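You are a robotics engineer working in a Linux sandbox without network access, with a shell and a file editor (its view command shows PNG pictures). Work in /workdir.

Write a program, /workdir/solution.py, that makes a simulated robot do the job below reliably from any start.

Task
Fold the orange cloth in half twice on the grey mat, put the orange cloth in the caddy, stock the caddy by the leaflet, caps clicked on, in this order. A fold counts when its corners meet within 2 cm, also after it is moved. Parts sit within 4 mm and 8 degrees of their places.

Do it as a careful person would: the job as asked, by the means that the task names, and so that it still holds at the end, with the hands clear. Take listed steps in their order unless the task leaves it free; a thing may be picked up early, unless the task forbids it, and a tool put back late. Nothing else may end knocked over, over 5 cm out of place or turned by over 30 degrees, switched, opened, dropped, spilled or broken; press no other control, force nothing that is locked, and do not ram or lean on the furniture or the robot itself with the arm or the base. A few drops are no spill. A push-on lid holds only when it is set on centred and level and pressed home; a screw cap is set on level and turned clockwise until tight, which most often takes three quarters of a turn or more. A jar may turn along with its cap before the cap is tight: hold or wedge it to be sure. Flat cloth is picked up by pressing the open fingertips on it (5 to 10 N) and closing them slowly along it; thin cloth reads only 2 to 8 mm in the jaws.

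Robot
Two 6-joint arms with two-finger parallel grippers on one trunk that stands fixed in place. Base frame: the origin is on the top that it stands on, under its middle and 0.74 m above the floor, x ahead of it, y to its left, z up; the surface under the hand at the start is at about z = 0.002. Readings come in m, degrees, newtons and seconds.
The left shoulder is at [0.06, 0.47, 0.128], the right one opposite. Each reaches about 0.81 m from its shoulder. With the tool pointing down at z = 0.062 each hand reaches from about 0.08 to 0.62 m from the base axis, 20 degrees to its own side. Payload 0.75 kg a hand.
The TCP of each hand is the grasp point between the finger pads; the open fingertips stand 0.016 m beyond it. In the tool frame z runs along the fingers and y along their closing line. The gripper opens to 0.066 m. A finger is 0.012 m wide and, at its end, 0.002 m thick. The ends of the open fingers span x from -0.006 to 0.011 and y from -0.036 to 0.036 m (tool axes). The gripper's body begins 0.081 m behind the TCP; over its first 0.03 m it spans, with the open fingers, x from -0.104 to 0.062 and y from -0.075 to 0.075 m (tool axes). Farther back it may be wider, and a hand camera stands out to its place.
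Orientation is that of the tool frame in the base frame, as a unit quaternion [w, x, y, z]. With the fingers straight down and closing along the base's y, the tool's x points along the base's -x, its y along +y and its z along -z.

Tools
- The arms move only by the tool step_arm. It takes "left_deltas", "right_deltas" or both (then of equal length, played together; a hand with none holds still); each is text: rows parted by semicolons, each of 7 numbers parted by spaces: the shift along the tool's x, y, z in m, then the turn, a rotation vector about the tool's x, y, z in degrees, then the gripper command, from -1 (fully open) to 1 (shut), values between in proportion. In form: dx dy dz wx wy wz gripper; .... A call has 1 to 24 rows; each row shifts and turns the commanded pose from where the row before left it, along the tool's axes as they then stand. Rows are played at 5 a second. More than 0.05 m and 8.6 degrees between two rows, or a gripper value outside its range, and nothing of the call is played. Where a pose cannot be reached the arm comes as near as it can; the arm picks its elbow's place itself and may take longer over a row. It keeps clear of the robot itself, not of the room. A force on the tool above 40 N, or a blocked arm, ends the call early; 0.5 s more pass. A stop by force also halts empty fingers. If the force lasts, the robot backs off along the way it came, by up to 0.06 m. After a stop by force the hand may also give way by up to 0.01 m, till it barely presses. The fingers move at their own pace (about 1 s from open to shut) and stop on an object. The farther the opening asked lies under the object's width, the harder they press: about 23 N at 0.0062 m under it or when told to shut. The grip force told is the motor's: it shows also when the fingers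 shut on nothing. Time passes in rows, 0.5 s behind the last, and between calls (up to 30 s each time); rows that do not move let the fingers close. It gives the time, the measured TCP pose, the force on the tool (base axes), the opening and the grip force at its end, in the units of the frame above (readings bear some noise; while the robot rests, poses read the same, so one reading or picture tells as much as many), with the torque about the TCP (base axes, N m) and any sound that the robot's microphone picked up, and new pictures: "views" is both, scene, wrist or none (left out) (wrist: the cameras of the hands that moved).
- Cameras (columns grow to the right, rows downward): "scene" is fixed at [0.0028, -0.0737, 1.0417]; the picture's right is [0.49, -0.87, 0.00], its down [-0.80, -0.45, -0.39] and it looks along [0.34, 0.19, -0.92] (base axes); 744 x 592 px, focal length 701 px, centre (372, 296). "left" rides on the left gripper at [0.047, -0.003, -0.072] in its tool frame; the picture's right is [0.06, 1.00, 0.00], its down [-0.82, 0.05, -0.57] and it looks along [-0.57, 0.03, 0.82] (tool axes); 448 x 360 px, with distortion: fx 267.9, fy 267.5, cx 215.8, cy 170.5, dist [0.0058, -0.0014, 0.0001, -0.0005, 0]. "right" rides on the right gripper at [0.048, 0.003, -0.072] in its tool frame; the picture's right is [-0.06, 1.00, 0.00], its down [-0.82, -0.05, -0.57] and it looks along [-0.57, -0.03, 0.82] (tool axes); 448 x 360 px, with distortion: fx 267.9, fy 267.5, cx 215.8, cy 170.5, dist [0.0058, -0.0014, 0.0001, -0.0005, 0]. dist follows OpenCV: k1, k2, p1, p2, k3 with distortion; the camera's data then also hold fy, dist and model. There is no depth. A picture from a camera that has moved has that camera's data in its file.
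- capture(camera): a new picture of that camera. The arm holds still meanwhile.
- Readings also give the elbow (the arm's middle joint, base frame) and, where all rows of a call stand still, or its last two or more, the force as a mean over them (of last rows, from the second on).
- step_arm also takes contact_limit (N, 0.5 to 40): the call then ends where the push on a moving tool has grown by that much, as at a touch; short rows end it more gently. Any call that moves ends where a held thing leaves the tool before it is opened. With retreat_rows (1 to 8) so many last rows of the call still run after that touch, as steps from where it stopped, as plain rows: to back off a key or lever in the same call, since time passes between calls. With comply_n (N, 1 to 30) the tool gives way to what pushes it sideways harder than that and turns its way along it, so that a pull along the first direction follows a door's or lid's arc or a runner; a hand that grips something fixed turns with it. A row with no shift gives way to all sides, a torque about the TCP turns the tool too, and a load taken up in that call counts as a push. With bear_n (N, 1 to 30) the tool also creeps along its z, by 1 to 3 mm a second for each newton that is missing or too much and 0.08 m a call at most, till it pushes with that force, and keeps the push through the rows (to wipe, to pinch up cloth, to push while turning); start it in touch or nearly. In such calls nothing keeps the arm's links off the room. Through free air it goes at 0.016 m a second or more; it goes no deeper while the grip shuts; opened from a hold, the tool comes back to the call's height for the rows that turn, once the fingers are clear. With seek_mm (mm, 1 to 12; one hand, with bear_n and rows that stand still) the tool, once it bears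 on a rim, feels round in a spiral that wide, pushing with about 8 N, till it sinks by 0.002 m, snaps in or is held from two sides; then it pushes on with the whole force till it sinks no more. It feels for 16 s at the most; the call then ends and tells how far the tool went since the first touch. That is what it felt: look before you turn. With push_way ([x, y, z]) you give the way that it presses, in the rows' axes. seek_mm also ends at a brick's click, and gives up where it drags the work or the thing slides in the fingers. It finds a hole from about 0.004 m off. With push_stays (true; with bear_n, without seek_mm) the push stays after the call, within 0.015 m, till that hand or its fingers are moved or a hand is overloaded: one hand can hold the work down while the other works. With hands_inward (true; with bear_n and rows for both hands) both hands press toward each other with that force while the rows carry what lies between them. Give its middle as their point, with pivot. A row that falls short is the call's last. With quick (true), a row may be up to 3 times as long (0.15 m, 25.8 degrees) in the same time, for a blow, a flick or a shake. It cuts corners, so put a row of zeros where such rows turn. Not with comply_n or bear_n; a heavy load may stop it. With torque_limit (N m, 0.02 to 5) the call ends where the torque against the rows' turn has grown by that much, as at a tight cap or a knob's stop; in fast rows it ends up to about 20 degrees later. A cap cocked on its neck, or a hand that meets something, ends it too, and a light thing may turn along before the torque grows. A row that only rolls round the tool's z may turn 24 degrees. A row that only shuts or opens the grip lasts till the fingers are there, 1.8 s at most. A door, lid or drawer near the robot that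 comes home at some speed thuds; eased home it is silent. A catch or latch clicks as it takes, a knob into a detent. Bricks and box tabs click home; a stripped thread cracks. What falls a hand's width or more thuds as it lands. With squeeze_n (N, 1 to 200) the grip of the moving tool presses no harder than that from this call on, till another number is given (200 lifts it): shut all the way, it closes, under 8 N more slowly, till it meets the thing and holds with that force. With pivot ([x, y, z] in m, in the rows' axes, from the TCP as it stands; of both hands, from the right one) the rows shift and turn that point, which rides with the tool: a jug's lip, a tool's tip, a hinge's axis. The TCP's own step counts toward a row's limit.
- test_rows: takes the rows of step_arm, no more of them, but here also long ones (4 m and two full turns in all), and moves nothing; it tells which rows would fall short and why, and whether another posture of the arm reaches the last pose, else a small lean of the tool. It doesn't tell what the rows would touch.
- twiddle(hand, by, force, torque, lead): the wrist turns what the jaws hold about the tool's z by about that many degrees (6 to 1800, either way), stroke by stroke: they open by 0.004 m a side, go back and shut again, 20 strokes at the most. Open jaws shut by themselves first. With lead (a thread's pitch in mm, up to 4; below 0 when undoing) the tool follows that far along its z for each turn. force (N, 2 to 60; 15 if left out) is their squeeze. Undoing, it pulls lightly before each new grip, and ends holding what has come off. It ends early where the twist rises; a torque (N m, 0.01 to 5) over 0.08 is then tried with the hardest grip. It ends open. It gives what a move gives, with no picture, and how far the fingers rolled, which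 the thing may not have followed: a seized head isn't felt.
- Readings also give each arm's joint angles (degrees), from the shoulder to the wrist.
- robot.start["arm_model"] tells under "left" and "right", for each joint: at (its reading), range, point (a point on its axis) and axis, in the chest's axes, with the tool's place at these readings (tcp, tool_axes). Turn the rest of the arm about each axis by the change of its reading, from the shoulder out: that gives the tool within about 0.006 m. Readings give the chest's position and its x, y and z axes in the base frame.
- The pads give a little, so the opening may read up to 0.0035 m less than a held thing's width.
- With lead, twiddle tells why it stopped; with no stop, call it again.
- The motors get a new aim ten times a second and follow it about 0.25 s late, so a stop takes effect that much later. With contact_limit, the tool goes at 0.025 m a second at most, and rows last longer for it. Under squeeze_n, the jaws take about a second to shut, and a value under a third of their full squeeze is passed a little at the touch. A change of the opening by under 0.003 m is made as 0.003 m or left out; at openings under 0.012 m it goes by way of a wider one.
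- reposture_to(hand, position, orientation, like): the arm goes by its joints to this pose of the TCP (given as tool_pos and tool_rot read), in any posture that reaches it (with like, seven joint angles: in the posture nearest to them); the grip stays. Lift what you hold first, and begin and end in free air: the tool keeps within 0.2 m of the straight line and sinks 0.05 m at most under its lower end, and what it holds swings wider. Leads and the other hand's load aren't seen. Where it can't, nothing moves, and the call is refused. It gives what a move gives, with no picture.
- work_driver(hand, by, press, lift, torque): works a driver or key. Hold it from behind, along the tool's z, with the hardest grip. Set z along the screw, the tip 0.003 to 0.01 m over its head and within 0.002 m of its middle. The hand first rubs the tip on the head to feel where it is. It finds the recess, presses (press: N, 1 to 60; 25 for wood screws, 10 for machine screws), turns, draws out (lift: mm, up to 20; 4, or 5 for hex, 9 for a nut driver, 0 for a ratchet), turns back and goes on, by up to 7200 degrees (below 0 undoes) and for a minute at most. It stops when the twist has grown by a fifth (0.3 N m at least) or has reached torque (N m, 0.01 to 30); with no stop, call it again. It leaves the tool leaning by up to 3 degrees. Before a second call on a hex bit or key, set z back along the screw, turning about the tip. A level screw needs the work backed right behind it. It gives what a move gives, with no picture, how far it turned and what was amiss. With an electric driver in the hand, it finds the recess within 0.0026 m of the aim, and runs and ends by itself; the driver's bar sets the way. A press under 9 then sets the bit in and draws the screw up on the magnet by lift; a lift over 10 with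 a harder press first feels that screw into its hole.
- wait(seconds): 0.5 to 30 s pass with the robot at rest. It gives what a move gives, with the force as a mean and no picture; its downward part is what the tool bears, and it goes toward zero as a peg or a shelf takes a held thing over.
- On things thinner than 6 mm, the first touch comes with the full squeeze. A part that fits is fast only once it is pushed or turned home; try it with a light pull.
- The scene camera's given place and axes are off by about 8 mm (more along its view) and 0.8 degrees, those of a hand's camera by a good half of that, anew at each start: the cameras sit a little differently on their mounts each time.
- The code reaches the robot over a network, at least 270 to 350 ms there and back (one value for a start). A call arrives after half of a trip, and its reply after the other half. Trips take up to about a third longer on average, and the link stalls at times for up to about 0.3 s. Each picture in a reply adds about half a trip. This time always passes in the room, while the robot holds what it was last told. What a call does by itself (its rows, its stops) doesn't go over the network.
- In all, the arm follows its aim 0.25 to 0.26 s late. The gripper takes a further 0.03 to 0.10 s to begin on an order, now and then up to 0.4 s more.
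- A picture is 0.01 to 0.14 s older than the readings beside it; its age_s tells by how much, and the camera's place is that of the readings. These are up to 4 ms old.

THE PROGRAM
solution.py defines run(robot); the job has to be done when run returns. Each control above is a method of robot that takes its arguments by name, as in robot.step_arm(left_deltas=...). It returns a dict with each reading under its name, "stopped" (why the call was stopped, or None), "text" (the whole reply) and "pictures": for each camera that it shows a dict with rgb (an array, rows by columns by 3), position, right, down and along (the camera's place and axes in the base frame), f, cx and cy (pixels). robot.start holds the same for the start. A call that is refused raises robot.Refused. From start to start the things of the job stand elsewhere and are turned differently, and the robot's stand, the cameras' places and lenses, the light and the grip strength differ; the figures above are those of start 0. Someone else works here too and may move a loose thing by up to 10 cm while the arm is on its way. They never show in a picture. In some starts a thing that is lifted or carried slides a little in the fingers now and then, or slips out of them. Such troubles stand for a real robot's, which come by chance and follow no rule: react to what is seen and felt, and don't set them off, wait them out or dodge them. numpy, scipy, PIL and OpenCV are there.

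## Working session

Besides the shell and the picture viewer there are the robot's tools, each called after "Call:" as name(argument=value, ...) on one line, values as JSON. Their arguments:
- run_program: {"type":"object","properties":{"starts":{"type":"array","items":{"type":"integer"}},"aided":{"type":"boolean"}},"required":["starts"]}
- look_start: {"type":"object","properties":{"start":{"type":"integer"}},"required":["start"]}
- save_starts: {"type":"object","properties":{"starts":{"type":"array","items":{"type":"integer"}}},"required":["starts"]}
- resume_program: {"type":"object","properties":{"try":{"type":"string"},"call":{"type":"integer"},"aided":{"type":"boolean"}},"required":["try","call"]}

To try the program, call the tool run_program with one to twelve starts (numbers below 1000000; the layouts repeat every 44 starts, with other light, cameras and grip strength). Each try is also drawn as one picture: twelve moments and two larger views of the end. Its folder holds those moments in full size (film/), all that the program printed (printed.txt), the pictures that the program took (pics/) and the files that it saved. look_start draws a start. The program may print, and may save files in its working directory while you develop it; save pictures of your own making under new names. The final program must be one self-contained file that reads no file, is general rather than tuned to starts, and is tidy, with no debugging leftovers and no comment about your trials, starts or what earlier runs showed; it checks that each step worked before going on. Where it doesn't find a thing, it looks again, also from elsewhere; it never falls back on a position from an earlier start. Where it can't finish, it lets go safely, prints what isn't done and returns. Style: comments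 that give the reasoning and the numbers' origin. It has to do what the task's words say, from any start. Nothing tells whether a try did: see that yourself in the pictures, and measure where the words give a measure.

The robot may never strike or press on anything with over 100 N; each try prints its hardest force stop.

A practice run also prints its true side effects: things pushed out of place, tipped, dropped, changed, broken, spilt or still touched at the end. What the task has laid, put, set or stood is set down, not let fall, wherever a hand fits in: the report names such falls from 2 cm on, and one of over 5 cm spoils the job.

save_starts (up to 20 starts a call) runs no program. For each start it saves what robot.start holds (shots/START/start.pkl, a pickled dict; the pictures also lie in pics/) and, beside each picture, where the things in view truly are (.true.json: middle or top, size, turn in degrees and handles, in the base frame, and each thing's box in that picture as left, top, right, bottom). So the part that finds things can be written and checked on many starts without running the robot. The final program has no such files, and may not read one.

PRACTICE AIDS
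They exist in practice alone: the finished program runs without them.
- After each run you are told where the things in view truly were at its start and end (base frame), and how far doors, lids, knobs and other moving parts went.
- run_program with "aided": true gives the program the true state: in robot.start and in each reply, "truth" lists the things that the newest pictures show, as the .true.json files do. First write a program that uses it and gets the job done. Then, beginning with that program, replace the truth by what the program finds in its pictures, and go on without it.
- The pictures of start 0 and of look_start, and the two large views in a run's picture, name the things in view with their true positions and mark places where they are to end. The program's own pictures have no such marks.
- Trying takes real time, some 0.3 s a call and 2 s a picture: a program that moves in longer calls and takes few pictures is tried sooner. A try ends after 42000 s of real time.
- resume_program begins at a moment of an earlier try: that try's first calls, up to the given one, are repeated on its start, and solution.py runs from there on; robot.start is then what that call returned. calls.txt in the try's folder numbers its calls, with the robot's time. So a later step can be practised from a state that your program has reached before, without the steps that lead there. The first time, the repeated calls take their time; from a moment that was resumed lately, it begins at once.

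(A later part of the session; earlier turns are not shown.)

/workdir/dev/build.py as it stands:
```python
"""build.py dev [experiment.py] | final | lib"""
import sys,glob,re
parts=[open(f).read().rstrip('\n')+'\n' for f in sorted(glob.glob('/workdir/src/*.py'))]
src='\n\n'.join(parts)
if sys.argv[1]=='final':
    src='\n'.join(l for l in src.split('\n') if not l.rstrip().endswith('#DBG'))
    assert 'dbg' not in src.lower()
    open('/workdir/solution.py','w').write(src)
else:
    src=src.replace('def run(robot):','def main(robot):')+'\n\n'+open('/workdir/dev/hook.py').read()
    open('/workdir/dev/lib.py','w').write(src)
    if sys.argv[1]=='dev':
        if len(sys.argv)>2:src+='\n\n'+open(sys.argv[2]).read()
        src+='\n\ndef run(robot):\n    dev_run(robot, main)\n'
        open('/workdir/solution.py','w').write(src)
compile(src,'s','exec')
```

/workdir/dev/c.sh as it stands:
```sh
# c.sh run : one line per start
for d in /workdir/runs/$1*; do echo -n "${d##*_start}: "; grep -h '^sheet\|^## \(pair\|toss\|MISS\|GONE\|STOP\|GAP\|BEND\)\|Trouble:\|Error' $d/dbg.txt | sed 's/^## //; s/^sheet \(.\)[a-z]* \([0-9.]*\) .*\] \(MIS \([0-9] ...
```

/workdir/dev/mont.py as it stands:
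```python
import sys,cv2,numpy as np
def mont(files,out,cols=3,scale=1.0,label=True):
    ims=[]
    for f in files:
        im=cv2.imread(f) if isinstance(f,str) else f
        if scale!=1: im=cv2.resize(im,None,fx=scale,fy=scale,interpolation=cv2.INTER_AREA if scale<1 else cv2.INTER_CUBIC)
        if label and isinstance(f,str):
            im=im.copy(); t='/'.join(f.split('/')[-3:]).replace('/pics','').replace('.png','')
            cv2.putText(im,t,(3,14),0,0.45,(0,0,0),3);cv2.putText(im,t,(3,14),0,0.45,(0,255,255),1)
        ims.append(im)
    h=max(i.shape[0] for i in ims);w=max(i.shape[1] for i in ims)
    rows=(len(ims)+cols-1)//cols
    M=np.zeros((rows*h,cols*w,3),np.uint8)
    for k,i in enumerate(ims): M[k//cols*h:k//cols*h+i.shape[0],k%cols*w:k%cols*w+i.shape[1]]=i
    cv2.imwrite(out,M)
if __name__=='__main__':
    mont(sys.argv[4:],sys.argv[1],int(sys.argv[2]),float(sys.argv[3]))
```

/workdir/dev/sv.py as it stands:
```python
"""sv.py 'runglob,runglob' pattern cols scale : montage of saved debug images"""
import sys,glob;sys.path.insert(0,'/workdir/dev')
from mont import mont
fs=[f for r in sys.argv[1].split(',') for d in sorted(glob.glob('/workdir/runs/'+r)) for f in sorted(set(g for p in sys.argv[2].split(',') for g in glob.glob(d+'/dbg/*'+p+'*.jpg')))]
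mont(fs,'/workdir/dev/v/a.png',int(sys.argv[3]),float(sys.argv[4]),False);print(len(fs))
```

```bash
cd /workdir; grep -h "^sheet\|^cloth\|^## pair" runs/176_start132/dbg.txt | cut -c1-130; python dev/sv.py '176*132' S_ 5 .5; python dev/build.py final; cp solution.py dev/final_176.py; rm -rf dev/src_176; cp -r src dev/src_176
```

```text
cloth [[274, -209, 3], [346, -218, 3], [460, -252, 5], [409, -31, 4]] 0.42 0.055 sides [223  73 119 227] diag [191 197]
sheet laid 0.433 [145, 263, 248, 126] [9, 8, 58, 3]  unseen 0 fur 2509
## pair 134b 3-0
cloth [[169, -281, 10], [422, -248, 3], [420, 9, 7], [149, -28, 1]] 0.95 0.022 sides [254 255 257 273] diag [383 351]
sheet laid 0.961 [273, 260, 273, 284] [2, 11, 5, 20]  unseen 10 fur 2
cloth [[219, -295, 7], [480, -261, 3], [470, 6, 7], [195, -25, 6]] 1.0 0.011 sides [272 263 267 277] diag [392 371]
sheet laid 1.023 [280, 276, 280, 284] [1, 2, 1, 13]  unseen 0 fur 0
cloth [[201, -297, 4], [466, -266, 3], [460, 0, 6], [182, -20, 4]] 1.0 0.009 sides [278 267 266 279] diag [393 376]
sheet laid 1.029 [281, 280, 279, 283] [0, 1, 2, 11]  unseen 0 fur 0
cloth [[219, -301, 3], [483, -271, 3], [475, -1, 7], [198, -25, 4]] 1.0 0.008 sides [278 266 270 278] diag [394 377]
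sheet laid 1.033 [281, 279, 281, 283] [1, 1, 1, 10]  unseen 0 fur 0
## pair 133b 3-0
cloth [[162, -279, 1], [421, -279, 3], [423, -3, 6], [160, -8, 1]] 0.94 0.023 sides [271 259 276 263] diag [380 376]
sheet laid 0.954 [257, 279, 261, 282] [1, 5, 0, 5]  unseen 0 fur 3
cloth [[201, -285, 3], [466, -276, 3], [476, -8, 7], [202, -11, 3]] 0.98 0.008 sides [274 265 268 274] diag [390 375]
sheet laid 1.010 [281, 273, 282, 277] [3, 6, 6, 7]  unseen 0 fur 0
cloth [[201, -285, 3], [466, -276, 3], [476, -8, 7], [202, -11, 3]] 0.99 0.008 sides [274 265 268 274] diag [390 375]
sheet laid 1.012 [281, 272, 282, 279] [2, 6, 5, 7]  unseen 0 fur 2
cloth [[476, -151, 12], [473, -145, 9], [198, -130, 3], [203, -127, 5]] 0.5 0.015 sides [274   7 276   6] diag [279 271]
sheet strip 0.531 [141, 284, 147, 284] [1, 4, 9, 1] MIS 7 unseen 0 fur 0
cloth [[194, -127, 4], [205, -124, 10], [199, -129, 3], [204, -128, 6]] 0.26 0.035 sides [10 13 10  6] diag [5 6]
sheet packet 0.277 [141, 146, 146, 149] [1, 4, 6, 3] MIS 12 unseen 0 fur 857
10
```

View /workdir/dev/v/a.png

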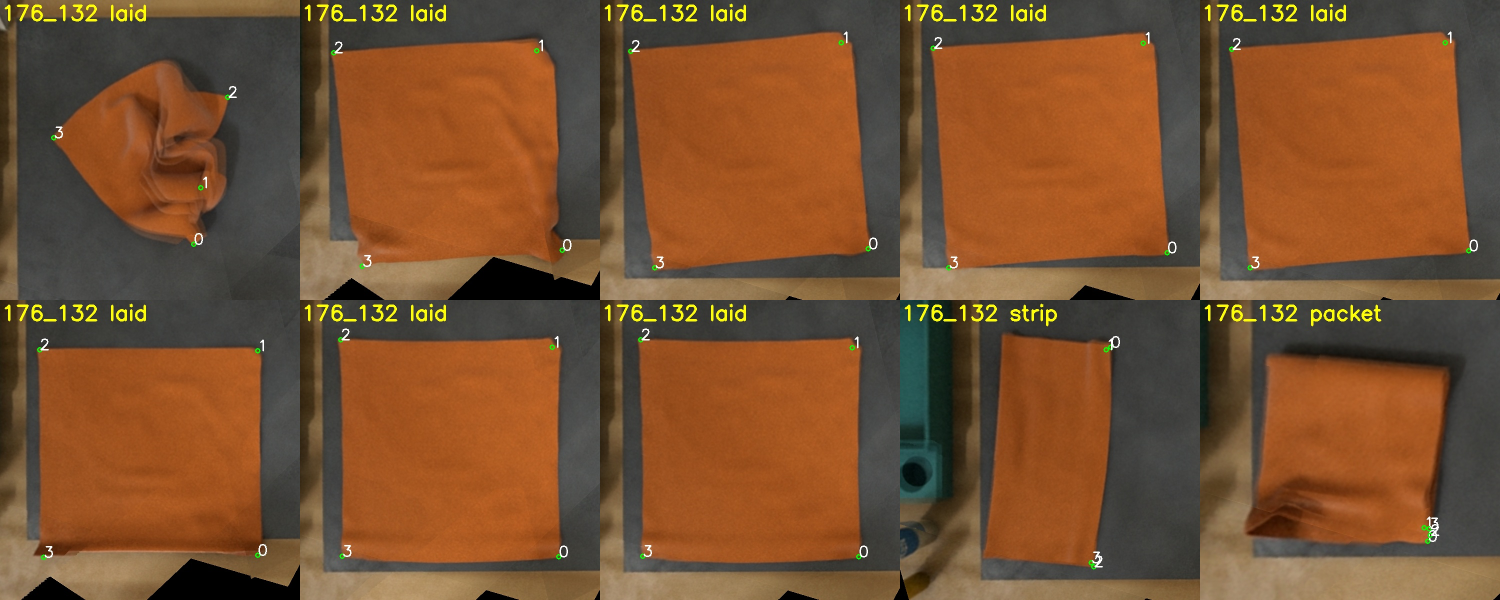

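```bash
cd /workdir; python dev/build.py dev; df -h /workdir | tail -1
```

```text
/dev/vda        252G  8.8G   73G  11% /
```

Call:
run_program(starts=[145,146,147,148,150,151,152,157,159,160,162,163], aided=true)

```text
start 145: the program ran to its end; ended at 957 s after 398 calls; force stops 0; side effects: none; picture: runs/177_start145/film.png
truly, at the start (base frame, m): orange cloth middle [0.429, -0.126, 0.021], its own corners [[0.334, -0.089, 0.017], [0.381, -0.143, 0.003], [0.457, -0.232, 0.003], [0.437, -0.041, 0.016]], 26% lying open; grey mat top [0.375, -0.145, 0.002], turned -90.0 degrees; caddy top [0.446, 0.2, 0.004], turned -90.0 degrees; white spray bottle middle [0.508, 0.342, 0.048], turned 3.0 degrees; red air blower middle [0.03, 0.262, 0.059], turned -130.0 degrees; yellow swab tube middle [0.096, -0.011, 0.039], turned 13.0 degrees; green putty pot middle [0.445, 0.343, 0.022], turned 78.0 degrees; blue bottle cap middle [0.314, 0.339, 0.015], turned -63.0 degrees; black tube cap middle [0.409, 0.42, 0.009], turned -51.0 degrees; green pot lid middle [0.191, 0.188, 0.008], turned -171.0 degrees; teal cleaning caddy middle [0.415, 0.2, 0.017], turned -90.0 degrees; leaflet middle [0.644, 0.285, 0.133], turned -90.0 degrees
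truly, at the end (base frame, m): orange cloth middle [0.451, 0.217, 0.009], its own corners [[0.4, 0.14, 0.007], [0.408, 0.133, 0.011], [0.412, 0.134, 0.013], [0.405, 0.14, 0.005]], 26% lying open; grey mat top [0.375, -0.145, 0.002], turned -90.0 degrees; caddy top [0.447, 0.199, 0.004], turned -90.0 degrees; white spray bottle middle [0.322, 0.27, 0.052], turned 11.0 degrees; red air blower middle [0.32, 0.219, 0.063], turned -84.0 degrees; yellow swab tube middle [0.322, 0.169, 0.043], turned 151.0 degrees; green putty pot middle [0.323, 0.128, 0.026], turned 82.0 degrees; blue bottle cap middle [0.322, 0.27, 0.091], turned -171.0 degrees; black tube cap middle [0.322, 0.169, 0.081], turned -112.0 degrees; green pot lid middle [0.323, 0.128, 0.048], turned 172.0 degrees; red data lead middle [0.233, -0.453, 0.002]; yellow data lead middle [0.33, -0.453, 0.002]; red data plug middle [0.257, -0.545, 0.004], turned 90.0 degrees; yellow data plug middle [0.306, -0.545, 0.004], turned 90.0 degrees; red data plug middle [0.209, -0.545, 0.004], turned 90.0 degrees; yellow data plug middle [0.354, -0.545, 0.004], turned 90.0 degrees

start 146: the program ran to its end; ended at 2322 s after 937 calls; force stops 0; side effects: none; picture: runs/177_start146/film.png
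truly, at the start (base frame, m): orange cloth middle [0.43, -0.206, 0.019], its own corners [[0.321, -0.177, 0.003], [0.379, -0.245, 0.003], [0.508, -0.305, 0.003], [0.496, -0.087, 0.004]], 39% lying open; grey mat top [0.375, -0.145, 0.002], turned -90.0 degrees; caddy top [0.391, 0.095, 0.006], turned 175.0 degrees; white spray bottle middle [0.225, 0.374, 0.048], turned 158.0 degrees; red air blower middle [0.207, 0.256, 0.059], turned -168.0 degrees; yellow swab tube middle [0.145, 0.233, 0.039], turned -52.0 degrees; green putty pot middle [0.122, 0.07, 0.022], turned -161.0 degrees; blue bottle cap middle [0.506, 0.376, 0.015], turned -136.0 degrees; black tube cap middle [0.437, 0.395, 0.009], turned -132.0 degrees; green pot lid middle [0.277, 0.302, 0.008], turned -104.0 degrees; leaflet middle [0.644, 0.285, 0.133], turned -90.0 degrees; teal cleaning caddy middle [0.394, 0.126, 0.018], turned 175.0 degrees
truly, at the end (base frame, m): orange cloth middle [0.395, 0.107, 0.012], its own corners [[0.338, 0.036, 0.015], [0.337, 0.039, 0.02], [0.348, 0.035, 0.02], [0.341, 0.042, 0.031]], 25% lying open; grey mat top [0.375, -0.145, 0.002], turned -90.0 degrees; caddy top [0.391, 0.095, 0.006], turned 175.0 degrees; white spray bottle middle [0.47, 0.216, 0.052], turned 135.0 degrees; red air blower middle [0.42, 0.22, 0.063], turned -166.0 degrees; yellow swab tube middle [0.374, 0.222, 0.043], turned 9.0 degrees; green putty pot middle [0.33, 0.227, 0.026], turned 128.0 degrees; blue bottle cap middle [0.47, 0.216, 0.091], turned -8.0 degrees; black tube cap middle [0.374, 0.222, 0.081], turned -129.0 degrees; green pot lid middle [0.33, 0.228, 0.048], turned -28.0 degrees; yellow data lead middle [0.33, -0.453, 0.002]; red data lead middle [0.233, -0.453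, 0.002]; yellow data plug middle [0.306, -0.545, 0.004], turned 90.0 degrees; red data plug middle [0.257, -0.545, 0.004], turned 90.0 degrees; yellow data plug middle [0.354, -0.545, 0.004], turned 90.0 degrees; red data plug middle [0.209, -0.545, 0.004], turned 90.0 degrees

start 147: the program ran to its end; ended at 922 s after 394 calls; force stops 0; side effects: none; picture: runs/177_start147/film.png
truly, at the start (base frame, m): orange cloth middle [0.406, -0.023, 0.017], its own corners [[0.298, -0.047, 0.003], [0.38, -0.063, 0.003], [0.497, -0.08, 0.004], [0.396, 0.115, 0.004]], 40% lying open; grey mat top [0.375, -0.095, 0.002], turned -90.0 degrees; caddy top [0.446, 0.25, 0.004], turned -90.0 degrees; white spray bottle middle [0.094, 0.263, 0.048], turned -79.0 degrees; red air blower middle [0.191, 0.324, 0.059], turned -44.0 degrees; yellow swab tube middle [0.229, 0.169, 0.039], turned 135.0 degrees; green putty pot middle [0.135, -0.003, 0.022], turned -4.0 degrees; blue bottle cap middle [0.415, 0.391, 0.015], turned -177.0 degrees; black tube cap middle [0.197, 0.395, 0.009], turned -121.0 degrees; green pot lid middle [0.218, 0.48, 0.008], turned 146.0 degrees; blue data plug middle [0.403, -0.495, 0.004], turned 90.0 degrees; yellow data plug middle [0.354, -0.495, 0.004], turned 90.0 degrees; blue data plug middle [0.451, -0.495, 0.004], turned 90.0 degrees; blue data lead middle [0.427, -0.403, 0.002]; yellow data lead middle [0.33, -0.403, 0.002]; red data lead middle [0.233, -0.403, 0.002]
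truly, at the end (base frame, m): orange cloth middle [0.448, 0.267, 0.009], its own corners [[0.388, 0.195, 0.008], [0.391, 0.194, 0.005], [0.391, 0.196, 0.007], [0.379, 0.205, 0.007]], 26% lying open; grey mat top [0.375, -0.095, 0.002], turned -90.0 degrees; caddy top [0.446, 0.25, 0.004], turned -90.0 degrees; white spray bottle middle [0.32, 0.32, 0.052], turned -37.0 degrees; red air blower middle [0.32, 0.268, 0.063], turned -44.0 degrees; yellow swab tube middle [0.322, 0.221, 0.043], turned -80.0 degrees; green putty pot middle [0.322, 0.178, 0.026], turned -31.0 degrees; blue bottle cap middle [0.32, 0.32, 0.091], turned -114.0 degrees; black tube cap middle [0.322, 0.221, 0.081], turned -176.0 degrees; green pot lid middle [0.322, 0.178, 0.048], turned 64.0 degrees; red data plug middle [0.257, -0.495, 0.004], turned 90.0 degrees; yellow data plug middle [0.306, -0.495, 0.004], turned 90.0 degrees; red data lead middle [0.233, -0.403, 0.002]; yellow data lead middle [0.33, -0.403, 0.002]; yellow data plug middle [0.354, -0.495, 0.004], turned 90.0 degrees; teal cleaning caddy middle [0.415, 0.25, 0.017], turned -90.0 degrees

start 148: the program ran to its end; ended at 809 s after 341 calls; force stops 0; side effects: none; picture: runs/177_start148/film.png
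truly, at the start (base frame, m): orange cloth middle [0.408, -0.164, 0.02], its own corners [[0.301, -0.169, 0.004], [0.377, -0.2, 0.003], [0.516, -0.221, 0.005], [0.405, -0.029, 0.004]], 39% lying open; grey mat top [0.375, -0.195, 0.002], turned -90.0 degrees; caddy top [0.446, 0.15, 0.004], turned -90.0 degrees; white spray bottle middle [0.178, 0.119, 0.048], turned -115.0 degrees; red air blower middle [0.194, 0.211, 0.059], turned 159.0 degrees; yellow swab tube middle [0.373, 0.363, 0.039], turned 39.0 degrees; green putty pot middle [0.124, -0.024, 0.022], turned -55.0 degrees; black tube cap middle [0.297, 0.325, 0.009], turned -130.0 degrees; green pot lid middle [0.182, 0.293, 0.008], turned -73.0 degrees; teal cleaning caddy middle [0.415, 0.15, 0.017], turned -90.0 degrees; leaflet middle [0.644, 0.235, 0.133], turned -90.0 degrees
truly, at the end (base frame, m): orange cloth middle [0.449, 0.172, 0.008], its own corners [[0.398, 0.094, 0.009], [0.379, 0.109, 0.01], [0.384, 0.11, 0.011], [0.399, 0.094, 0.007]], 27% lying open; grey mat top [0.375, -0.195, 0.002], turned -90.0 degrees; caddy top [0.445, 0.15, 0.004], turned -90.0 degrees; white spray bottle middle [0.322, 0.22, 0.052], turned -87.0 degrees; red air blower middle [0.319, 0.168, 0.063], turned 173.0 degrees; yellow swab tube middle [0.32, 0.122, 0.043], turned -16.0 degrees; green putty pot middle [0.32, 0.08, 0.026], turned -128.0 degrees; blue bottle cap middle [0.322, 0.22, 0.091], turned 10.0 degrees; black tube cap middle [0.32, 0.122, 0.081], turned 175.0 degrees; green pot lid middle [0.32, 0.08, 0.048], turned -93.0 degrees; yellow data lead middle [0.33, -0.503, 0.002]; red data lead middle [0.233, -0.503, 0.002]; yellow data plug middle [0.306, -0.595, 0.004], turned 90.0 degrees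; blue data lead middle [0.427, -0.503, 0.002]; yellow data plug middle [0.354, -0.595, 0.004], turned 90.0 degrees; blue data plug middle [0.403, -0.595, 0.004], turned 90.0 degrees

start 150: the program ran to its end; ended at 863 s after 350 calls; force stops 0; side effects: none; picture: runs/177_start150/film.png
truly, at the start (base frame, m): orange cloth middle [0.396, -0.167, 0.018], its own corners [[0.287, -0.156, 0.003], [0.351, -0.202, 0.003], [0.452, -0.263, 0.004], [0.459, -0.04, 0.004]], 40% lying open; caddy top [0.39, 0.202, 0.005], turned 2.0 degrees; white spray bottle middle [0.208, 0.289, 0.048], turned -142.0 degrees; red air blower middle [0.247, 0.454, 0.059], turned 37.0 degrees; yellow swab tube middle [0.282, 0.337, 0.039], turned -176.0 degrees; green putty pot middle [0.119, 0.102, 0.022], turned 179.0 degrees; blue bottle cap middle [0.377, 0.333, 0.015], turned 95.0 degrees; black tube cap middle [0.425, 0.337, 0.009], turned 18.0 degrees; green pot lid middle [0.415, 0.394, 0.008], turned -75.0 degrees; blue data lead middle [0.427, -0.453, 0.002]; blue data plug middle [0.403, -0.545, 0.004], turned 90.0 degrees; yellow data lead middle [0.33, -0.453, 0.002]; yellow data plug middle [0.354, -0.545, 0.004], turned 90.0 degrees; blue data plug middle [0.451, -0.545, 0.004], turned 90.0 degrees; yellow data plug middle [0.306, -0.545, 0.004], turned 90.0 degrees; leaflet middle [0.621, 0.302, 0.133], turned -86.0 degrees
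truly, at the end (base frame, m): orange cloth middle [0.392, 0.219, 0.009], its own corners [[0.329, 0.149, 0.012], [0.345, 0.146, 0.014], [0.337, 0.144, 0.006], [0.345, 0.142, 0.011]], 25% lying open; grey mat top [0.375, -0.145, 0.002], turned -90.0 degrees; white spray bottle middle [0.324, 0.074, 0.054], turned -152.0 degrees; red air blower middle [0.376, 0.077, 0.065], turned 84.0 degrees; yellow swab tube middle [0.512, -0.08, 0.015], turned 118.0 degrees; green putty pot middle [0.467, 0.079, 0.028], turned 67.0 degrees; blue bottle cap middle [0.324, 0.075, 0.093], turned -14.0 degrees; black tube cap middle [0.478, -0.098, 0.015], turned 118.0 degrees; green pot lid middle [0.467, 0.079, 0.05], turned 103.0 degrees; red data lead middle [0.233, -0.453, 0.002]; yellow data lead middle [0.33, -0.453, 0.002]; red data plug middle [0.257, -0.545, 0.004], turned 90.0 degrees; yellow data plug middle [0.306, -0.545, 0.004], turned 90.0 degrees; yellow data plug middle [0.354, -0.545, 0.004], turned 90.0 degrees; blue data lead middle [0.427, -0.453, 0.002]; blue data plug middle [0.403, -0.545, 0.004], turned 90.0 degrees

start 151: the program ran to its end; ended at 1508 s after 623 calls; force stops 0; side effects: none; picture: runs/177_start151/film.png
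truly, at the start (base frame, m): orange cloth middle [0.435, -0.107, 0.019], its own corners [[0.325, -0.107, 0.003], [0.399, -0.138, 0.003], [0.526, -0.192, 0.005], [0.466, 0.023, 0.004]], 38% lying open; grey mat top [0.375, -0.145, 0.002], turned -90.0 degrees; caddy top [0.446, 0.2, 0.004], turned -90.0 degrees; white spray bottle middle [0.115, 0.132, 0.048], turned 97.0 degrees; red air blower middle [0.319, 0.417, 0.059], turned -75.0 degrees; yellow swab tube middle [0.143, 0.303, 0.039], turned 50.0 degrees; green putty pot middle [0.108, -0.019, 0.022], turned 48.0 degrees; blue bottle cap middle [0.404, 0.346, 0.015], turned 163.0 degrees; black tube cap middle [0.237, 0.303, 0.009], turned -169.0 degrees; green pot lid middle [0.232, 0.108, 0.008], turned 13.0 degrees; teal cleaning caddy middle [0.415, 0.2, 0.017], turned -90.0 degrees; leaflet middle [0.646, 0.323, 0.133], turned -91.0 degrees
truly, at the end (base frame, m): orange cloth middle [0.453, 0.218, 0.009], its own corners [[0.404, 0.138, 0.007], [0.403, 0.143, 0.02], [0.401, 0.145, 0.02], [0.405, 0.142, 0.01]], 25% lying open; grey mat top [0.375, -0.145, 0.002], turned -90.0 degrees; caddy top [0.446, 0.2, 0.004], turned -90.0 degrees; white spray bottle middle [0.321, 0.27, 0.052], turned 140.0 degrees; red air blower middle [0.32, 0.219, 0.063], turned -118.0 degrees; yellow swab tube middle [0.322, 0.17, 0.043], turned -152.0 degrees; green putty pot middle [0.321, 0.128, 0.026], turned 37.0 degrees; blue bottle cap middle [0.321, 0.27, 0.091], turned -154.0 degrees; black tube cap middle [0.322, 0.17, 0.081], turned -85.0 degrees; green pot lid middle [0.321, 0.128, 0.048], turned -71.0 degrees; red data lead middle [0.233, -0.453, 0.002]; yellow data lead middle [0.33, -0.453, 0.002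]; red data plug middle [0.257, -0.545, 0.004], turned 90.0 degrees; yellow data plug middle [0.306, -0.545, 0.004], turned 90.0 degrees; yellow data plug middle [0.354, -0.545, 0.004], turned 90.0 degrees; blue data lead middle [0.427, -0.453, 0.002]

start 152: the program ran to its end; ended at 1609 s after 605 calls; force stops 0; side effects: none; picture: runs/177_start152/film.png
truly, at the start (base frame, m): orange cloth middle [0.406, -0.162, 0.02], its own corners [[0.323, -0.11, 0.014], [0.352, -0.193, 0.003], [0.465, -0.26, 0.003], [0.397, -0.066, 0.013]], 24% lying open; grey mat top [0.375, -0.145, 0.002], turned -90.0 degrees; caddy top [0.378, 0.129, 0.005], turned 176.0 degrees; white spray bottle middle [0.226, 0.288, 0.048], turned -45.0 degrees; red air blower middle [0.444, 0.436, 0.059], turned -68.0 degrees; yellow swab tube middle [0.158, 0.289, 0.039], turned -140.0 degrees; green putty pot middle [0.235, 0.105, 0.022], turned -75.0 degrees; blue bottle cap middle [0.382, 0.44, 0.015], turned -82.0 degrees; black tube cap middle [0.262, 0.422, 0.009], turned -176.0 degrees; green pot lid middle [0.126, 0.128, 0.008], turned 170.0 degrees; leaflet middle [0.632, 0.334, 0.133], turned -88.0 degrees; teal cleaning caddy middle [0.38, 0.16, 0.018], turned 176.0 degrees
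truly, at the end (base frame, m): orange cloth middle [0.382, 0.145, 0.011], its own corners [[0.318, 0.079, 0.02], [0.344, 0.088, 0.015], [0.326, 0.072, 0.007], [0.327, 0.072, 0.009]], 26% lying open; grey mat top [0.375, -0.145, 0.002], turned -90.0 degrees; caddy top [0.378, 0.129, 0.005], turned 176.0 degrees; white spray bottle middle [0.456, 0.25, 0.052], turned -47.0 degrees; red air blower middle [0.404, 0.254, 0.063], turned -84.0 degrees; yellow swab tube middle [0.357, 0.255, 0.043], turned -86.0 degrees; green putty pot middle [0.314, 0.26, 0.026], turned -68.0 degrees; blue bottle cap middle [0.456, 0.25, 0.091], turned 105.0 degrees; black tube cap middle [0.357, 0.255, 0.081], turned -169.0 degrees; green pot lid middle [0.314, 0.26, 0.048], turned -106.0 degrees; red data lead middle [0.233, -0.453, 0.002]; yellow data lead middle [0.33, -0.453, 0.002]; red data plug middle [0.257, -0.545, 0.004], turned 90.0 degrees; yellow data plug middle [0.306, -0.545, 0.004], turned 90.0 degrees; red data plug middle [0.209, -0.545, 0.004], turned 90.0 degrees; yellow data plug middle [0.354, -0.545, 0.004], turned 90.0 degrees

start 157: the program ran to its end; ended at 920 s after 384 calls; force stops 0; side effects: none; picture: runs/177_start157/film.png
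truly, at the start (base frame, m): orange cloth middle [0.418, -0.052, 0.017], its own corners [[0.307, -0.045, 0.003], [0.373, -0.082, 0.003], [0.486, -0.145, 0.004], [0.466, 0.082, 0.005]], 41% lying open; caddy top [0.446, 0.3, 0.004], turned -90.0 degrees; white spray bottle middle [0.458, 0.503, 0.048], turned 125.0 degrees; red air blower middle [0.074, 0.16, 0.059], turned -31.0 degrees; yellow swab tube middle [0.351, 0.542, 0.039], turned 156.0 degrees; green putty pot middle [0.241, 0.322, 0.022], turned -38.0 degrees; blue bottle cap middle [0.445, 0.437, 0.015], turned -36.0 degrees; black tube cap middle [0.378, 0.453, 0.009], turned -106.0 degrees; green pot lid middle [0.241, 0.423, 0.008], turned -31.0 degrees; blue data plug middle [0.403, -0.445, 0.004], turned 90.0 degrees; yellow data plug middle [0.354, -0.445, 0.004], turned 90.0 degrees; blue data plug middle [0.451, -0.445, 0.004], turned 90.0 degrees; blue data lead middle [0.427, -0.353, 0.002]; yellow data lead middle [0.33, -0.353, 0.002]; red data lead middle [0.233, -0.353, 0.002]; disk test rig middle [0.325, -0.66, 0.056], turned -90.0 degrees
truly, at the end (base frame, m): orange cloth middle [0.448, 0.316, 0.008], its own corners [[0.398, 0.238, 0.009], [0.406, 0.244, 0.011], [0.396, 0.239, 0.005], [0.396, 0.24, 0.007]], 26% lying open; grey mat top [0.375, -0.045, 0.002], turned -90.0 degrees; caddy top [0.445, 0.3, 0.004], turned -90.0 degrees; white spray bottle middle [0.32, 0.37, 0.052], turned 99.0 degrees; red air blower middle [0.318, 0.317, 0.063], turned 7.0 degrees; yellow swab tube middle [0.321, 0.27, 0.043], turned -131.0 degrees; green putty pot middle [0.32, 0.228, 0.026], turned 49.0 degrees; blue bottle cap middle [0.32, 0.37, 0.091], turned -142.0 degrees; black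 tube cap middle [0.321, 0.27, 0.081], turned 101.0 degrees; green pot lid middle [0.32, 0.228, 0.048], turned -131.0 degrees; red data plug middle [0.257, -0.445, 0.004], turned 85.0 degrees; yellow data plug middle [0.306, -0.445, 0.004], turned 94.0 degrees; yellow data plug middle [0.354, -0.445, 0.004], turned 95.0 degrees; teal cleaning caddy middle [0.414, 0.3, 0.017], turned -90.0 degrees; red data lead middle [0.223, -0.354, 0.002]; yellow data lead middle [0.331, -0.353, 0.002]

start 159: the program ran to its end; ended at 981 s after 411 calls; force stops 0; side effects: none; picture: runs/177_start159/film.png
truly, at the start (base frame, m): orange cloth middle [0.399, -0.179, 0.021], its own corners [[0.29, -0.17, 0.003], [0.356, -0.221, 0.003], [0.517, -0.229, 0.005], [0.423, -0.075, 0.005]], 31% lying open; grey mat top [0.375, -0.195, 0.002], turned -90.0 degrees; caddy top [0.446, 0.15, 0.004], turned -90.0 degrees; white spray bottle middle [0.272, 0.295, 0.048], turned 31.0 degrees; red air blower middle [0.156, 0.067, 0.059], turned 109.0 degrees; yellow swab tube middle [0.194, 0.203, 0.039], turned 142.0 degrees; green putty pot middle [0.233, 0.03, 0.023], turned -34.0 degrees; blue bottle cap middle [0.443, 0.358, 0.015], turned 84.0 degrees; black tube cap middle [0.212, 0.356, 0.009], turned 93.0 degrees; green pot lid middle [0.438, 0.297, 0.008], turned -71.0 degrees; teal cleaning caddy middle [0.415, 0.15, 0.017], turned -90.0 degrees; leaflet middle [0.644, 0.235, 0.133], turned -90.0 degrees
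truly, at the end (base frame, m): orange cloth middle [0.448, 0.165, 0.008], its own corners [[0.399, 0.089, 0.006], [0.395, 0.087, 0.009], [0.397, 0.087, 0.01], [0.4, 0.088, 0.005]], 25% lying open; grey mat top [0.375, -0.195, 0.002], turned -90.0 degrees; caddy top [0.445, 0.151, 0.004], turned -90.0 degrees; white spray bottle middle [0.319, 0.222, 0.052], turned 26.0 degrees; red air blower middle [0.319, 0.171, 0.063], turned 137.0 degrees; yellow swab tube middle [0.32, 0.122, 0.043], turned 133.0 degrees; green putty pot middle [0.326, 0.086, 0.036], turned -29.0 degrees; blue bottle cap middle [0.319, 0.222, 0.091], turned 93.0 degrees; black tube cap middle [0.32, 0.122, 0.081], turned 83.0 degrees; green pot lid middle [0.339, 0.096, 0.05], turned -59.0 degrees; yellow data lead middle [0.33, -0.503, 0.002]; red data lead middle [0.233, -0.503, 0.002]; yellow data plug middle [0.306, -0.595, 0.004], turned 90.0 degrees; blue data lead middle [0.427, -0.503, 0.002]; yellow data plug middle [0.354, -0.595, 0.004], turned 90.0 degrees; blue data plug middle [0.403, -0.595, 0.004], turned 90.0 degrees

start 160: the program ran to its end; ended at 886 s after 298 calls; force stops 0; side effects: none; picture: runs/177_start160/film.png
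truly, at the start (base frame, m): orange cloth middle [0.42, -0.222, 0.02], its own corners [[0.317, -0.196, 0.006], [0.374, -0.253, 0.003], [0.51, -0.303, 0.005], [0.472, -0.116, 0.014]], 29% lying open; grey mat top [0.375, -0.145, 0.002], turned -90.0 degrees; caddy top [0.446, 0.2, 0.004], turned -90.0 degrees; white spray bottle middle [0.082, 0.113, 0.048], turned -115.0 degrees; red air blower middle [0.221, 0.18, 0.059], turned 69.0 degrees; yellow swab tube middle [0.444, 0.399, 0.039], turned 101.0 degrees; green putty pot middle [0.145, 0.134, 0.022], turned 16.0 degrees; blue bottle cap middle [0.386, 0.371, 0.015], turned -39.0 degrees; black tube cap middle [0.158, 0.359, 0.009], turned -80.0 degrees; green pot lid middle [0.115, 0.269, 0.008], turned 134.0 degrees; teal cleaning caddy middle [0.415, 0.2, 0.017], turned -90.0 degrees; leaflet middle [0.644, 0.285, 0.133], turned -90.0 degrees
truly, at the end (base frame, m): orange cloth middle [0.444, 0.217, 0.007], its own corners [[0.388, 0.14, 0.007], [0.389, 0.143, 0.013], [0.393, 0.142, 0.014], [0.391, 0.139, 0.005]], 26% lying open; grey mat top [0.375, -0.145, 0.002], turned -90.0 degrees; caddy top [0.446, 0.2, 0.004], turned -90.0 degrees; white spray bottle middle [0.082, 0.113, 0.048], turned -115.0 degrees; red air blower middle [0.221, 0.18, 0.059], turned 69.0 degrees; yellow swab tube middle [0.444, 0.399, 0.039], turned 101.0 degrees; green putty pot middle [0.145, 0.134, 0.022], turned 16.0 degrees; blue bottle cap middle [0.386, 0.371, 0.015], turned -39.0 degrees; black tube cap middle [0.158, 0.359, 0.009], turned -80.0 degrees; green pot lid middle [0.115, 0.269, 0.008], turned 134.0 degrees; red data lead middle [0.233, -0.453, 0.002]; yellow data lead middle [0.33, -0.453, 0.002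]; red data plug middle [0.257, -0.545, 0.004], turned 90.0 degrees; yellow data plug middle [0.306, -0.545, 0.004], turned 90.0 degrees; yellow data plug middle [0.354, -0.545, 0.004], turned 90.0 degrees; blue data lead middle [0.427, -0.453, 0.002]
Not done: bottle, blue cap, blower, tube, black cap, pot, lid (the bottle is not in its place).

start 162: the program ran to its end; ended at 997 s after 412 calls; force stops 0; side effects: none; picture: runs/177_start162/film.png
truly, at the start (base frame, m): orange cloth middle [0.416, -0.237, 0.02], its own corners [[0.307, -0.212, 0.009], [0.371, -0.271, 0.003], [0.483, -0.318, 0.003], [0.46, -0.115, 0.004]], 34% lying open; grey mat top [0.375, -0.195, 0.002], turned -90.0 degrees; caddy top [0.377, 0.14, 0.005], turned -10.0 degrees; white spray bottle middle [0.358, 0.37, 0.048], turned 158.0 degrees; red air blower middle [0.099, 0.088, 0.059], turned 126.0 degrees; yellow swab tube middle [0.187, 0.274, 0.039], turned 134.0 degrees; green putty pot middle [0.136, 0.215, 0.022], turned 131.0 degrees; blue bottle cap middle [0.447, 0.283, 0.015], turned -98.0 degrees; black tube cap middle [0.44, 0.327, 0.009], turned -89.0 degrees; green pot lid middle [0.132, -0.082, 0.008], turned -154.0 degrees; teal cleaning caddy middle [0.372, 0.11, 0.018], turned -10.0 degrees; leaflet middle [0.644, 0.235, 0.133], turned -90.0 degrees
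truly, at the end (base frame, m): orange cloth middle [0.372, 0.157, 0.009], its own corners [[0.304, 0.089, 0.011], [0.303, 0.098, 0.014], [0.308, 0.095, 0.015], [0.306, 0.089, 0.006]], 25% lying open; grey mat top [0.375, -0.195, 0.002], turned -90.0 degrees; caddy top [0.378, 0.14, 0.005], turned -10.0 degrees; white spray bottle middle [0.288, 0.03, 0.054], turned 112.0 degrees; red air blower middle [0.34, 0.021, 0.065], turned -88.0 degrees; yellow swab tube middle [0.357, -0.106, 0.015], turned -12.0 degrees; green putty pot middle [0.427, 0.005, 0.028], turned 2.0 degrees; black tube cap middle [0.365, -0.069, 0.015], turned 168.0 degrees; green pot lid middle [0.427, 0.005, 0.05], turned -125.0 degrees; red data lead middle [0.233, -0.503, 0.002]; yellow data lead middle [0.33, -0.503, 0.002]; red data plug middle [0.257, -0.595, 0.004], turned 90.0 degrees; yellow data plug middle [0.306, -0.595, 0.004], turned 90.0 degrees; red data plug middle [0.209, -0.595, 0.004], turned 90.0 degrees; blue data lead middle [0.427, -0.503, 0.002]; yellow data plug middle [0.354, -0.595, 0.004], turned 90.0 degrees

start 163: the program did not end by itself; ended at 576 s after 216 calls; force stops 0; side effects: none; picture: runs/177_start163/film.png
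truly, at the start (base frame, m): orange cloth middle [0.441, -0.073, 0.02], its own corners [[0.327, -0.066, 0.007], [0.399, -0.112, 0.003], [0.522, -0.149, 0.004], [0.481, 0.056, 0.004]], 35% lying open; grey mat top [0.375, -0.145, 0.002], turned -90.0 degrees; caddy top [0.446, 0.2, 0.004], turned -90.0 degrees; white spray bottle middle [0.126, 0.123, 0.048], turned -122.0 degrees; red air blower middle [0.462, 0.408, 0.059], turned 39.0 degrees; yellow swab tube middle [0.297, 0.396, 0.039], turned 16.0 degrees; green putty pot middle [0.228, 0.396, 0.022], turned -33.0 degrees; blue bottle cap middle [0.482, 0.336, 0.015], turned -76.0 degrees; black tube cap middle [0.395, 0.335, 0.009], turned -88.0 degrees; green pot lid middle [0.138, 0.237, 0.008], turned -139.0 degrees; teal cleaning caddy middle [0.415, 0.2, 0.017], turned -90.0 degrees; leaflet middle [0.646, 0.321, 0.133], turned -90.0 degrees; yellow data lead middle [0.33, -0.453, 0.002]
truly, at the end (base frame, m): orange cloth middle [0.448, 0.208, 0.008], its own corners [[0.398, 0.129, 0.007], [0.39, 0.137, 0.013], [0.392, 0.138, 0.014], [0.403, 0.127, 0.005]], 26% lying open; grey mat top [0.375, -0.145, 0.002], turned -90.0 degrees; caddy top [0.446, 0.2, 0.004], turned -90.0 degrees; white spray bottle middle [0.126, 0.123, 0.048], turned -122.0 degrees; red air blower middle [0.462, 0.408, 0.059], turned 39.0 degrees; yellow swab tube middle [0.297, 0.396, 0.039], turned 16.0 degrees; green putty pot middle [0.228, 0.396, 0.022], turned -33.0 degrees; blue bottle cap middle [0.482, 0.336, 0.015], turned -76.0 degrees; black tube cap middle [0.395, 0.335, 0.009], turned -88.0 degrees; green pot lid middle [0.138, 0.237, 0.008], turned -139.0 degrees; teal cleaning caddy middle [0.415, 0.2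, 0.017], turned -90.0 degrees; leaflet middle [0.646, 0.321, 0.133], turned -90.0 degrees; yellow data lead middle [0.33, -0.453, 0.002]; red data lead middle [0.233, -0.453, 0.002]; yellow data plug middle [0.306, -0.545, 0.004], turned 90.0 degrees; red data plug middle [0.257, -0.545, 0.004], turned 90.0 degrees
```

```bash
cd /workdir; bash dev/c.sh 177 | cut -c1-420; grep -c "^top 12" runs/177*/dbg.txt | cut -c15- | tr '\n' ' '; grep "LOST" runs/177*/dbg.txt | cut -c15-120
```

```text
145: l.277 P200b x-2 l.507 P152f 3-2 l.927 l1.003 l1.009 l1.006 s.534(10) p.274(18) t.264(13) 
146: l.403 P150f 3-2 l.940 l1.008 l1.008 s.534(12) p.261(54) STOP the cloth does not lie as it should toss right l.358 P224f 2-x l.334 toss right l.355 P162b 0-1 l.942 l.985 l.987 l.988 s.525(7) p.249(42) STOP the cloth does not lie as it should toss right l.250 P327f 1~-3~ l.468 P226b 1~-2 l.800 P179b 1~-2 l.786 P152f 1~-0~ l.837 P293b x-3 l.835 P166b 1~-x l.854 P162f 0-3 l.973 l.954 l.992 l.991 s.527(20) GAP 10 p.2
147: l.415 P153b 3-0 l.844 P168b 2-3 l.936 l1.009 l1.008 s.539(8) p.517(278) p.272(14) t.269(17) 
148: l.406 P169f 3-2 l.938 l1.014 l1.021 l1.020 s.532(9) p.277(12) t.271(25) 
150: l.413 P147b 3-0 l.939 l1.008 l1.012 l1.011 s.539(14) p.277(14) t.257(16) 
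151: l.393 P161f x-2 MISS [0.0, 0.0019] l.393 P175b 3-0 l.959 l1.003 l1.017 l1.021 l1.019 s.532(9) STOP the corners of the second fold do not meet toss right l.352 P110b 2-1 l.544 P195b 2-1 l.583 P126b 3-2 l.907 l.999 l.997 s.526(16) p.261(17) t.257(15) 
152: l.250 P240f 3-2 l.875 l.950 l.962 l.989 l.989 s.545(20) STOP the cloth does not lie as it should toss right l.357 P219b 1-0 l.546 P236f 2-1~ MISS [0.0, 0.0016] l.535 P227f 2-x l.492 P147b x-0 l.347 toss right l.295 P249b 2~-x l.291 P284b x-x l.385 P277b x-0 l.522 P261f 2-x l.943 l.975 l.998 l.997 s.530(21) p.267(29) t.261(28) 
157: l.413 P132b 3-0 l.899 l1.010 l1.013 l1.009 l1.008 s.524(13) p.268(11) t.260(12) 
159: l.330 P176f 3-2 l.518 P240f 3-2~ l.548 P172b 0-1~ l.911 l.961 l.993 l.994 s.538(9) p.284(19) t.264(7) 
160: l.297 P128f 3-2 l.934 l1.012 l1.012 s.538(11) p.266(9) t.261(9) <run_path>.Trouble: the bottle is not in its place 
162: l.350 P224f 3-2~ l.968 l1.003 l1.002 l1.002 s.533(7) p.271(11) t.262(12) BEND left 90.3 BEND left 90.0 BEND left 90.3 BEND left 90.5 BEND left 90.3 
163: l.369 P185f 3-2 l.897 l.989 l.979 l1.015 l1.015 s.533(12) p.267(7) 
145/dbg.txt:1 146/dbg.txt:0 147/dbg.txt:0 148/dbg.txt:0 150/dbg.txt:1 151/dbg.txt:0 152/dbg.txt:0 157/dbg.txt:0 159/dbg.txt:0 160/dbg.txt:0 162/dbg.txt:0 163/dbg.txt:0 145/dbg.txt:## LOST blower pick None
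146/dbg.txt:## LOST pot pick None
159/dbg.txt:## LOST black cap pick None
160/dbg.txt:## LOST bottle pick None
160/dbg.txt:## LOST bottle pick None
160/dbg.txt:## LOST bottle pick None
160/dbg.txt:## LOST bottle pick None
160/dbg.txt:## LOST bottle pick None
160/dbg.txt:## LOST bottle pick None
```

```bash
cd /workdir; free -g | head -2; dmesg 2>/dev/null | grep -i "kill\|oom" | tail -3; ls runs/177_start163; tail -n 4 runs/177_start163/dbg.txt | cut -c1-200; cat runs/177_start163/printed.txt | tail -3; for s in 150 162; do echo == $s; awk '/^## black cap/{f=1} /^## pot/{g=1} f{print; if(g&&++n>8)exit}' runs/177_start$s/dbg.txt | tail -n 32 | tr -s ' ' | cut -c1-170; done
```

```text
               total        used        free      shared  buff/cache   available
Mem:               3           0           3           0           0           3
calls.txt
dbg
dbg.txt
film
film.png
pics
printed.txt
solution.py
state_laid_111.pkl
state_laid_28.pkl
state_laid_50.pkl
state_laid_60.pkl
state_laid_70.pkl
state_laid_81.pkl
state_packet_195.pkl
state_strip_130.pkl
state_survey_25.pkl
214  568 l n17 [0.3823 0.1662 0.2319] e [ 0.2 -1.4  1.2  0.  -0.5  0. ] F [-1.6, 0.7, -0.2] op 0.066 0.0  
214  568 r n17 [ 0.2794 -0.441   0.2536] e [ 1.7 -0.2 -0.4 -0.2  0.3 -0.3] F [-2.0, -0.3, -3.0] op 0.066 0.1  
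215  572 l n13 [0.3512 0.2681 0.2289] e [ 0.1  0.4 -0.7 -0.3 -0.3  0.3] F [5.6, -3.8, 2.3] op 0.066 0.1  
216  575 l n13 [0.4545 0.273  0.2306] e [-1.2 -0.9 -0.1 -0.   0.5 -0.5] F [-7.5, 4.4, -3.6] op 0.066 0.2  
== 150
287 737 l n2 [0.4236 0.0803 0.0992] e [ 0.5 0.1 0.3 -0. -0.1 -0. ] F [8.0, -9.5, 1.1] op 0.0239 24.3 
288 739 l n2 [0.4234 0.0801 0.095 ] e [ 0.4 -0.1 2.1 -0.1 -0.1 0.2] F [2.7, -2.6, 2.2] op 0.0239 25.1 
289 740 l n2 [0.4232 0.0804 0.0927] e [ 0.2 0.2 -0.3 -0.1 0. 0.3] F [0.3, -0.1, 2.7] op 0.0239 24.5 
290 742 l n4 [0.4242 0.0789 0.087 ] e [ 1.1 -1.3 2.1 -0.2 -0.2 -0.1] F [5.1, -4.7, 11.9] op 0.0239 25.1 
at [1.6 1. 8.1] 11.9 1
291 743 l n3 [0.4245 0.0788 0.0868] e [ 1.3 -1.4 3.9 -0.3 -0.4 -0.2] F [4.7, -5.0, 11.6] op 0.0239 25.1 
at [1.9 1. 7.9] 11.6 1
292 745 l n3 [0.4238 0.0797 0.0903] e [-0.7 0.8 -1.6 0.4 0.1 -0.3] F [2.2, -3.4, -2.7] op 0.0239 25.2 
293 746 l n2 [0.4218 0.0801 0.0891] e [-0.7 -0.6 -0.7 0.1 0. -0.3] F [7.2, -8.9, -0.2] op 0.0239 25.6 
294 748 l n3 [0.4227 0.0812 0.0854] e [ 0.2 0.5 0.5 0.1 0. -0.1] F [4.8, -4.4, 0.5] op 0.0239 25.4 
at [-0.6 -0.8 6.5] 0.5 1
295 749 l n3 [0.423 0.0814 0.0825] e [ 0.5 0.6 -0.4 -0. -0.1 0.1] F [-1.9, 1.2, -1.3] op 0.0239 25.0 
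at [-0.3 -1.1 3.6] -1.3 1
296 751 l n3 [0.4229 0.0812 0.0797] e [ 0.3 0.5 0.7 -0.1 0.1 0.1] F [-0.4, 2.0, 3.9] op 0.0239 25.3 
at [-0.5 -0.9 0.7] 3.9 1
297 752 l n3 [0.4233 0.0816 0.0793] e [ 2.4 -0.9 9.9 -1.1 -0.8 0.1] F [-1.1, 0.0, 12.1] op 0.0239 24.7 
at 8 [-0.2 -1.4 0.3] 12.1 1
298 754 l n3 [0.423 0.0813 0.0781] e [ 3.3 -2.5 15.5 -1.6 -1.3 0.1] F [-0.3, -0.7, 15.1] op 0.0239 25.1 ['heard: snap']
at 13 [-0.3 -1. -0.9] 15.1 2
299 755 l n3 [0.4236 0.0811 0.0788] e [ 0.6 -0.1 0.7 -0.1 -0.1 0.1] F [4.1, -4.4, -0.9] op 0.0239 25.1 
300 756 l n2 [0.424 0.081 0.0793] e [ 0.3 -0.1 0.5 -0.1 -0.1 -0. ] F [1.6, -1.7, -2.5] op 0.0359 0.1 
301 758 l n3 [0.4233 0.082 0.1078] e [-0.5 1. -4.4 0.3 0.5 0.2] F [-0.5, -0.8, -3.0] op 0.0359 0.0 
## RESULT black cap [-27.9 -53.1 -33. ] 86 caddy [0.391, 0.171] 2.0
## pot
saved prepot 302 758.0
303 764 l n24 [0.1113 0.1449 0.18 ] e [ 0.8 2.3 -0. -0. -0.8 -0.2] F [1.4, -5.3, 2.1] op 0.066 0.1 
304 765 l n1 [0.1112 0.1453 0.1799] e [ 0.7 2.7 -0.1 -0. -0.8 -0.2] F [0.7, -5.4, 2.1] op 0.066 0.2 
see pot [ 2.6 -0. -0.1] 0.95
305 768 l n7 [0.1193 0.1009 0.058 ] e [ 0.4 -2. 2. -0.3 0.3 -0.4] F [-0.5, -0.6, 2.1] op 0.052 0.0 
see pot [-0.5 0.8 -0.7] 0.95
306 770 l n4 [0.1187 0.1041 0.0313] e [ 0.2 0.3 -0.7 0.1 -0.1 0.1] F [0.5, -0.6, 2.8] op 0.052 0.1 
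307 771 l n2 [0.1185 0.103 0.0246] e [ 0. -0.8 0.6 0.1 -0.1 0.1] F [-0.1, -1.2, 2.2] op 0.052 0.1 
== 162
322 831 l n2 [0.3862 0.0156 0.0905] e [-2.6 -0.2 -1.6 0.3 0.5 -0.2] F [-4.1, 4.6, -0.3] op 0.024 33.1 
323 833 l n3 [0.3903 0.0142 0.0877] e [ 1.2 -1.5 2.2 -0.2 -0.4 -0.1] F [8.3, -12.1, 1.6] op 0.024 33.0 
at [1.9 0.9 8.2] 1.6 1
324 834 l n3 [0.3908 0.0139 0.0877] e [ 1.7 -1.7 4.2 -0.3 -0.4 0. ] F [7.5, -11.4, 3.6] op 0.024 33.1 
at [2.5 0.9 8.2] 3.6 1
325 836 l n3 [0.3922 0.013 0.0954] e [ 1.3 -0.9 2.7 -0.3 -0.4 0. ] F [-6.9, 10.9, -2.9] op 0.024 33.2 
326 837 l n2 [0.3902 0.015 0.0922] e [ 1.6 -1. 1.5 -0.3 -0.4 0.2] F [9.0, -12.0, 1.6] op 0.024 32.4 
327 838 l n4 [0.389 0.0162 0.0879] e [ 0.5 0. 2.4 -0.1 -0.1 0.1] F [7.8, -10.6, 0.5] op 0.024 33.0 
at [-0.2 -0.4 8.4] 0.5 1
328 840 l n3 [0.3888 0.0164 0.0847] e [ 0.3 0.3 1.2 -0.1 -0. 0.1] F [8.0, -11.4, 1.7] op 0.024 33.1 
at [-0.5 -0.6 5.2] 1.7 1
329 841 l n3 [0.3892 0.016 0.0818] e [ 0.7 -0.1 2.3 -0.1 -0.1 0.1] F [7.9, -11.6, 1.4] op 0.024 32.8 
at [ 0.1 -0.4 2.3] 1.4 1
330 843 l n3 [0.3884 0.0166 0.0797] e [ 1.3 -1.3 9.1 -1.2 -0.6 0.1] F [3.0, -4.4, 10.8] op 0.024 32.8 
at 8 [-0.9 -0.6 0.2] 10.8 1
331 844 l n3 [0.3884 0.0166 0.0794] e [ 2.2 -2.6 17.9 -1.9 -1.2 0. ] F [-3.2, 5.7, 13.1] op 0.024 32.8 
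at 13 [-0.9 -0.6 -0.1] 13.1 1
332 846 l n3 [0.3885 0.0163 0.0782] e [ 3.3 -4.2 24. -2.7 -1.6 0. ] F [4.0, -5.5, 22.7] op 0.024 33.1 ['heard: snap']
at 18 [-0.7 -0.3 -1.3] 22.7 2
333 847 l n3 [0.3891 0.0163 0.0788] e [ 0.7 0.1 0.6 -0.2 0.2 -0. ] F [2.8, -5.6, -2.1] op 0.024 32.7 
334 849 l n2 [0.3889 0.0162 0.0793] e [-0.1 -0.1 0.6 -0.3 0.3 -0. ] F [0.8, -2.2, -1.0] op 0.036 0.0 
335 850 l n3 [0.3894 0.0175 0.1126] e [ 0.4 1.2 0.3 0.3 -0.3 -0.1] F [-6.9, 9.8, -3.2] op 0.036 0.0 
## RESULT black cap [ -5.5 -83.7 -72. ] 92 caddy [0.372, 0.11] -10.0
## pot
saved prepot 336 850.4
337 856 l n24 [0.1377 0.2442 0.1783] e [ 0.6 -1.6 -1.4 0.1 -0.2 0. ] F [2.2, -4.0, 1.6] op 0.066 0.0 ['heard: thud']
338 858 l n3 [0.1268 0.2546 0.1775] e [ 0.8 -0.4 -2.5 -0.1 -0.3 0.1] F [1.4, -3.8, 0.8] op 0.066 0.1 
see pot [ 1.2 -3.3 -0.1] 0.95
339 860 l n7 [0.138 0.2134 0.0583] e [-0.9 -0.1 2.3 -0.2 0.1 0. ] F [-0.2, -0.7, 2.6] op 0.0521 0.1 
see pot [-0.8 0.6 -0.8] 0.95
340 862 l n4 [0.1386 0.2137 0.032 ] e [ 0.4 -0.4 -0. -0. -0.3 0.2] F [1.0, 0.0, 2.0] op 0.0521 0.0 
341 864 l n2 [0.137 0.2138 0.0243] e [-1. -0.3 0.3 0. 0.1 -0. ] F [-1.1, -0.7, 2.6] op 0.0521 0.0 
```

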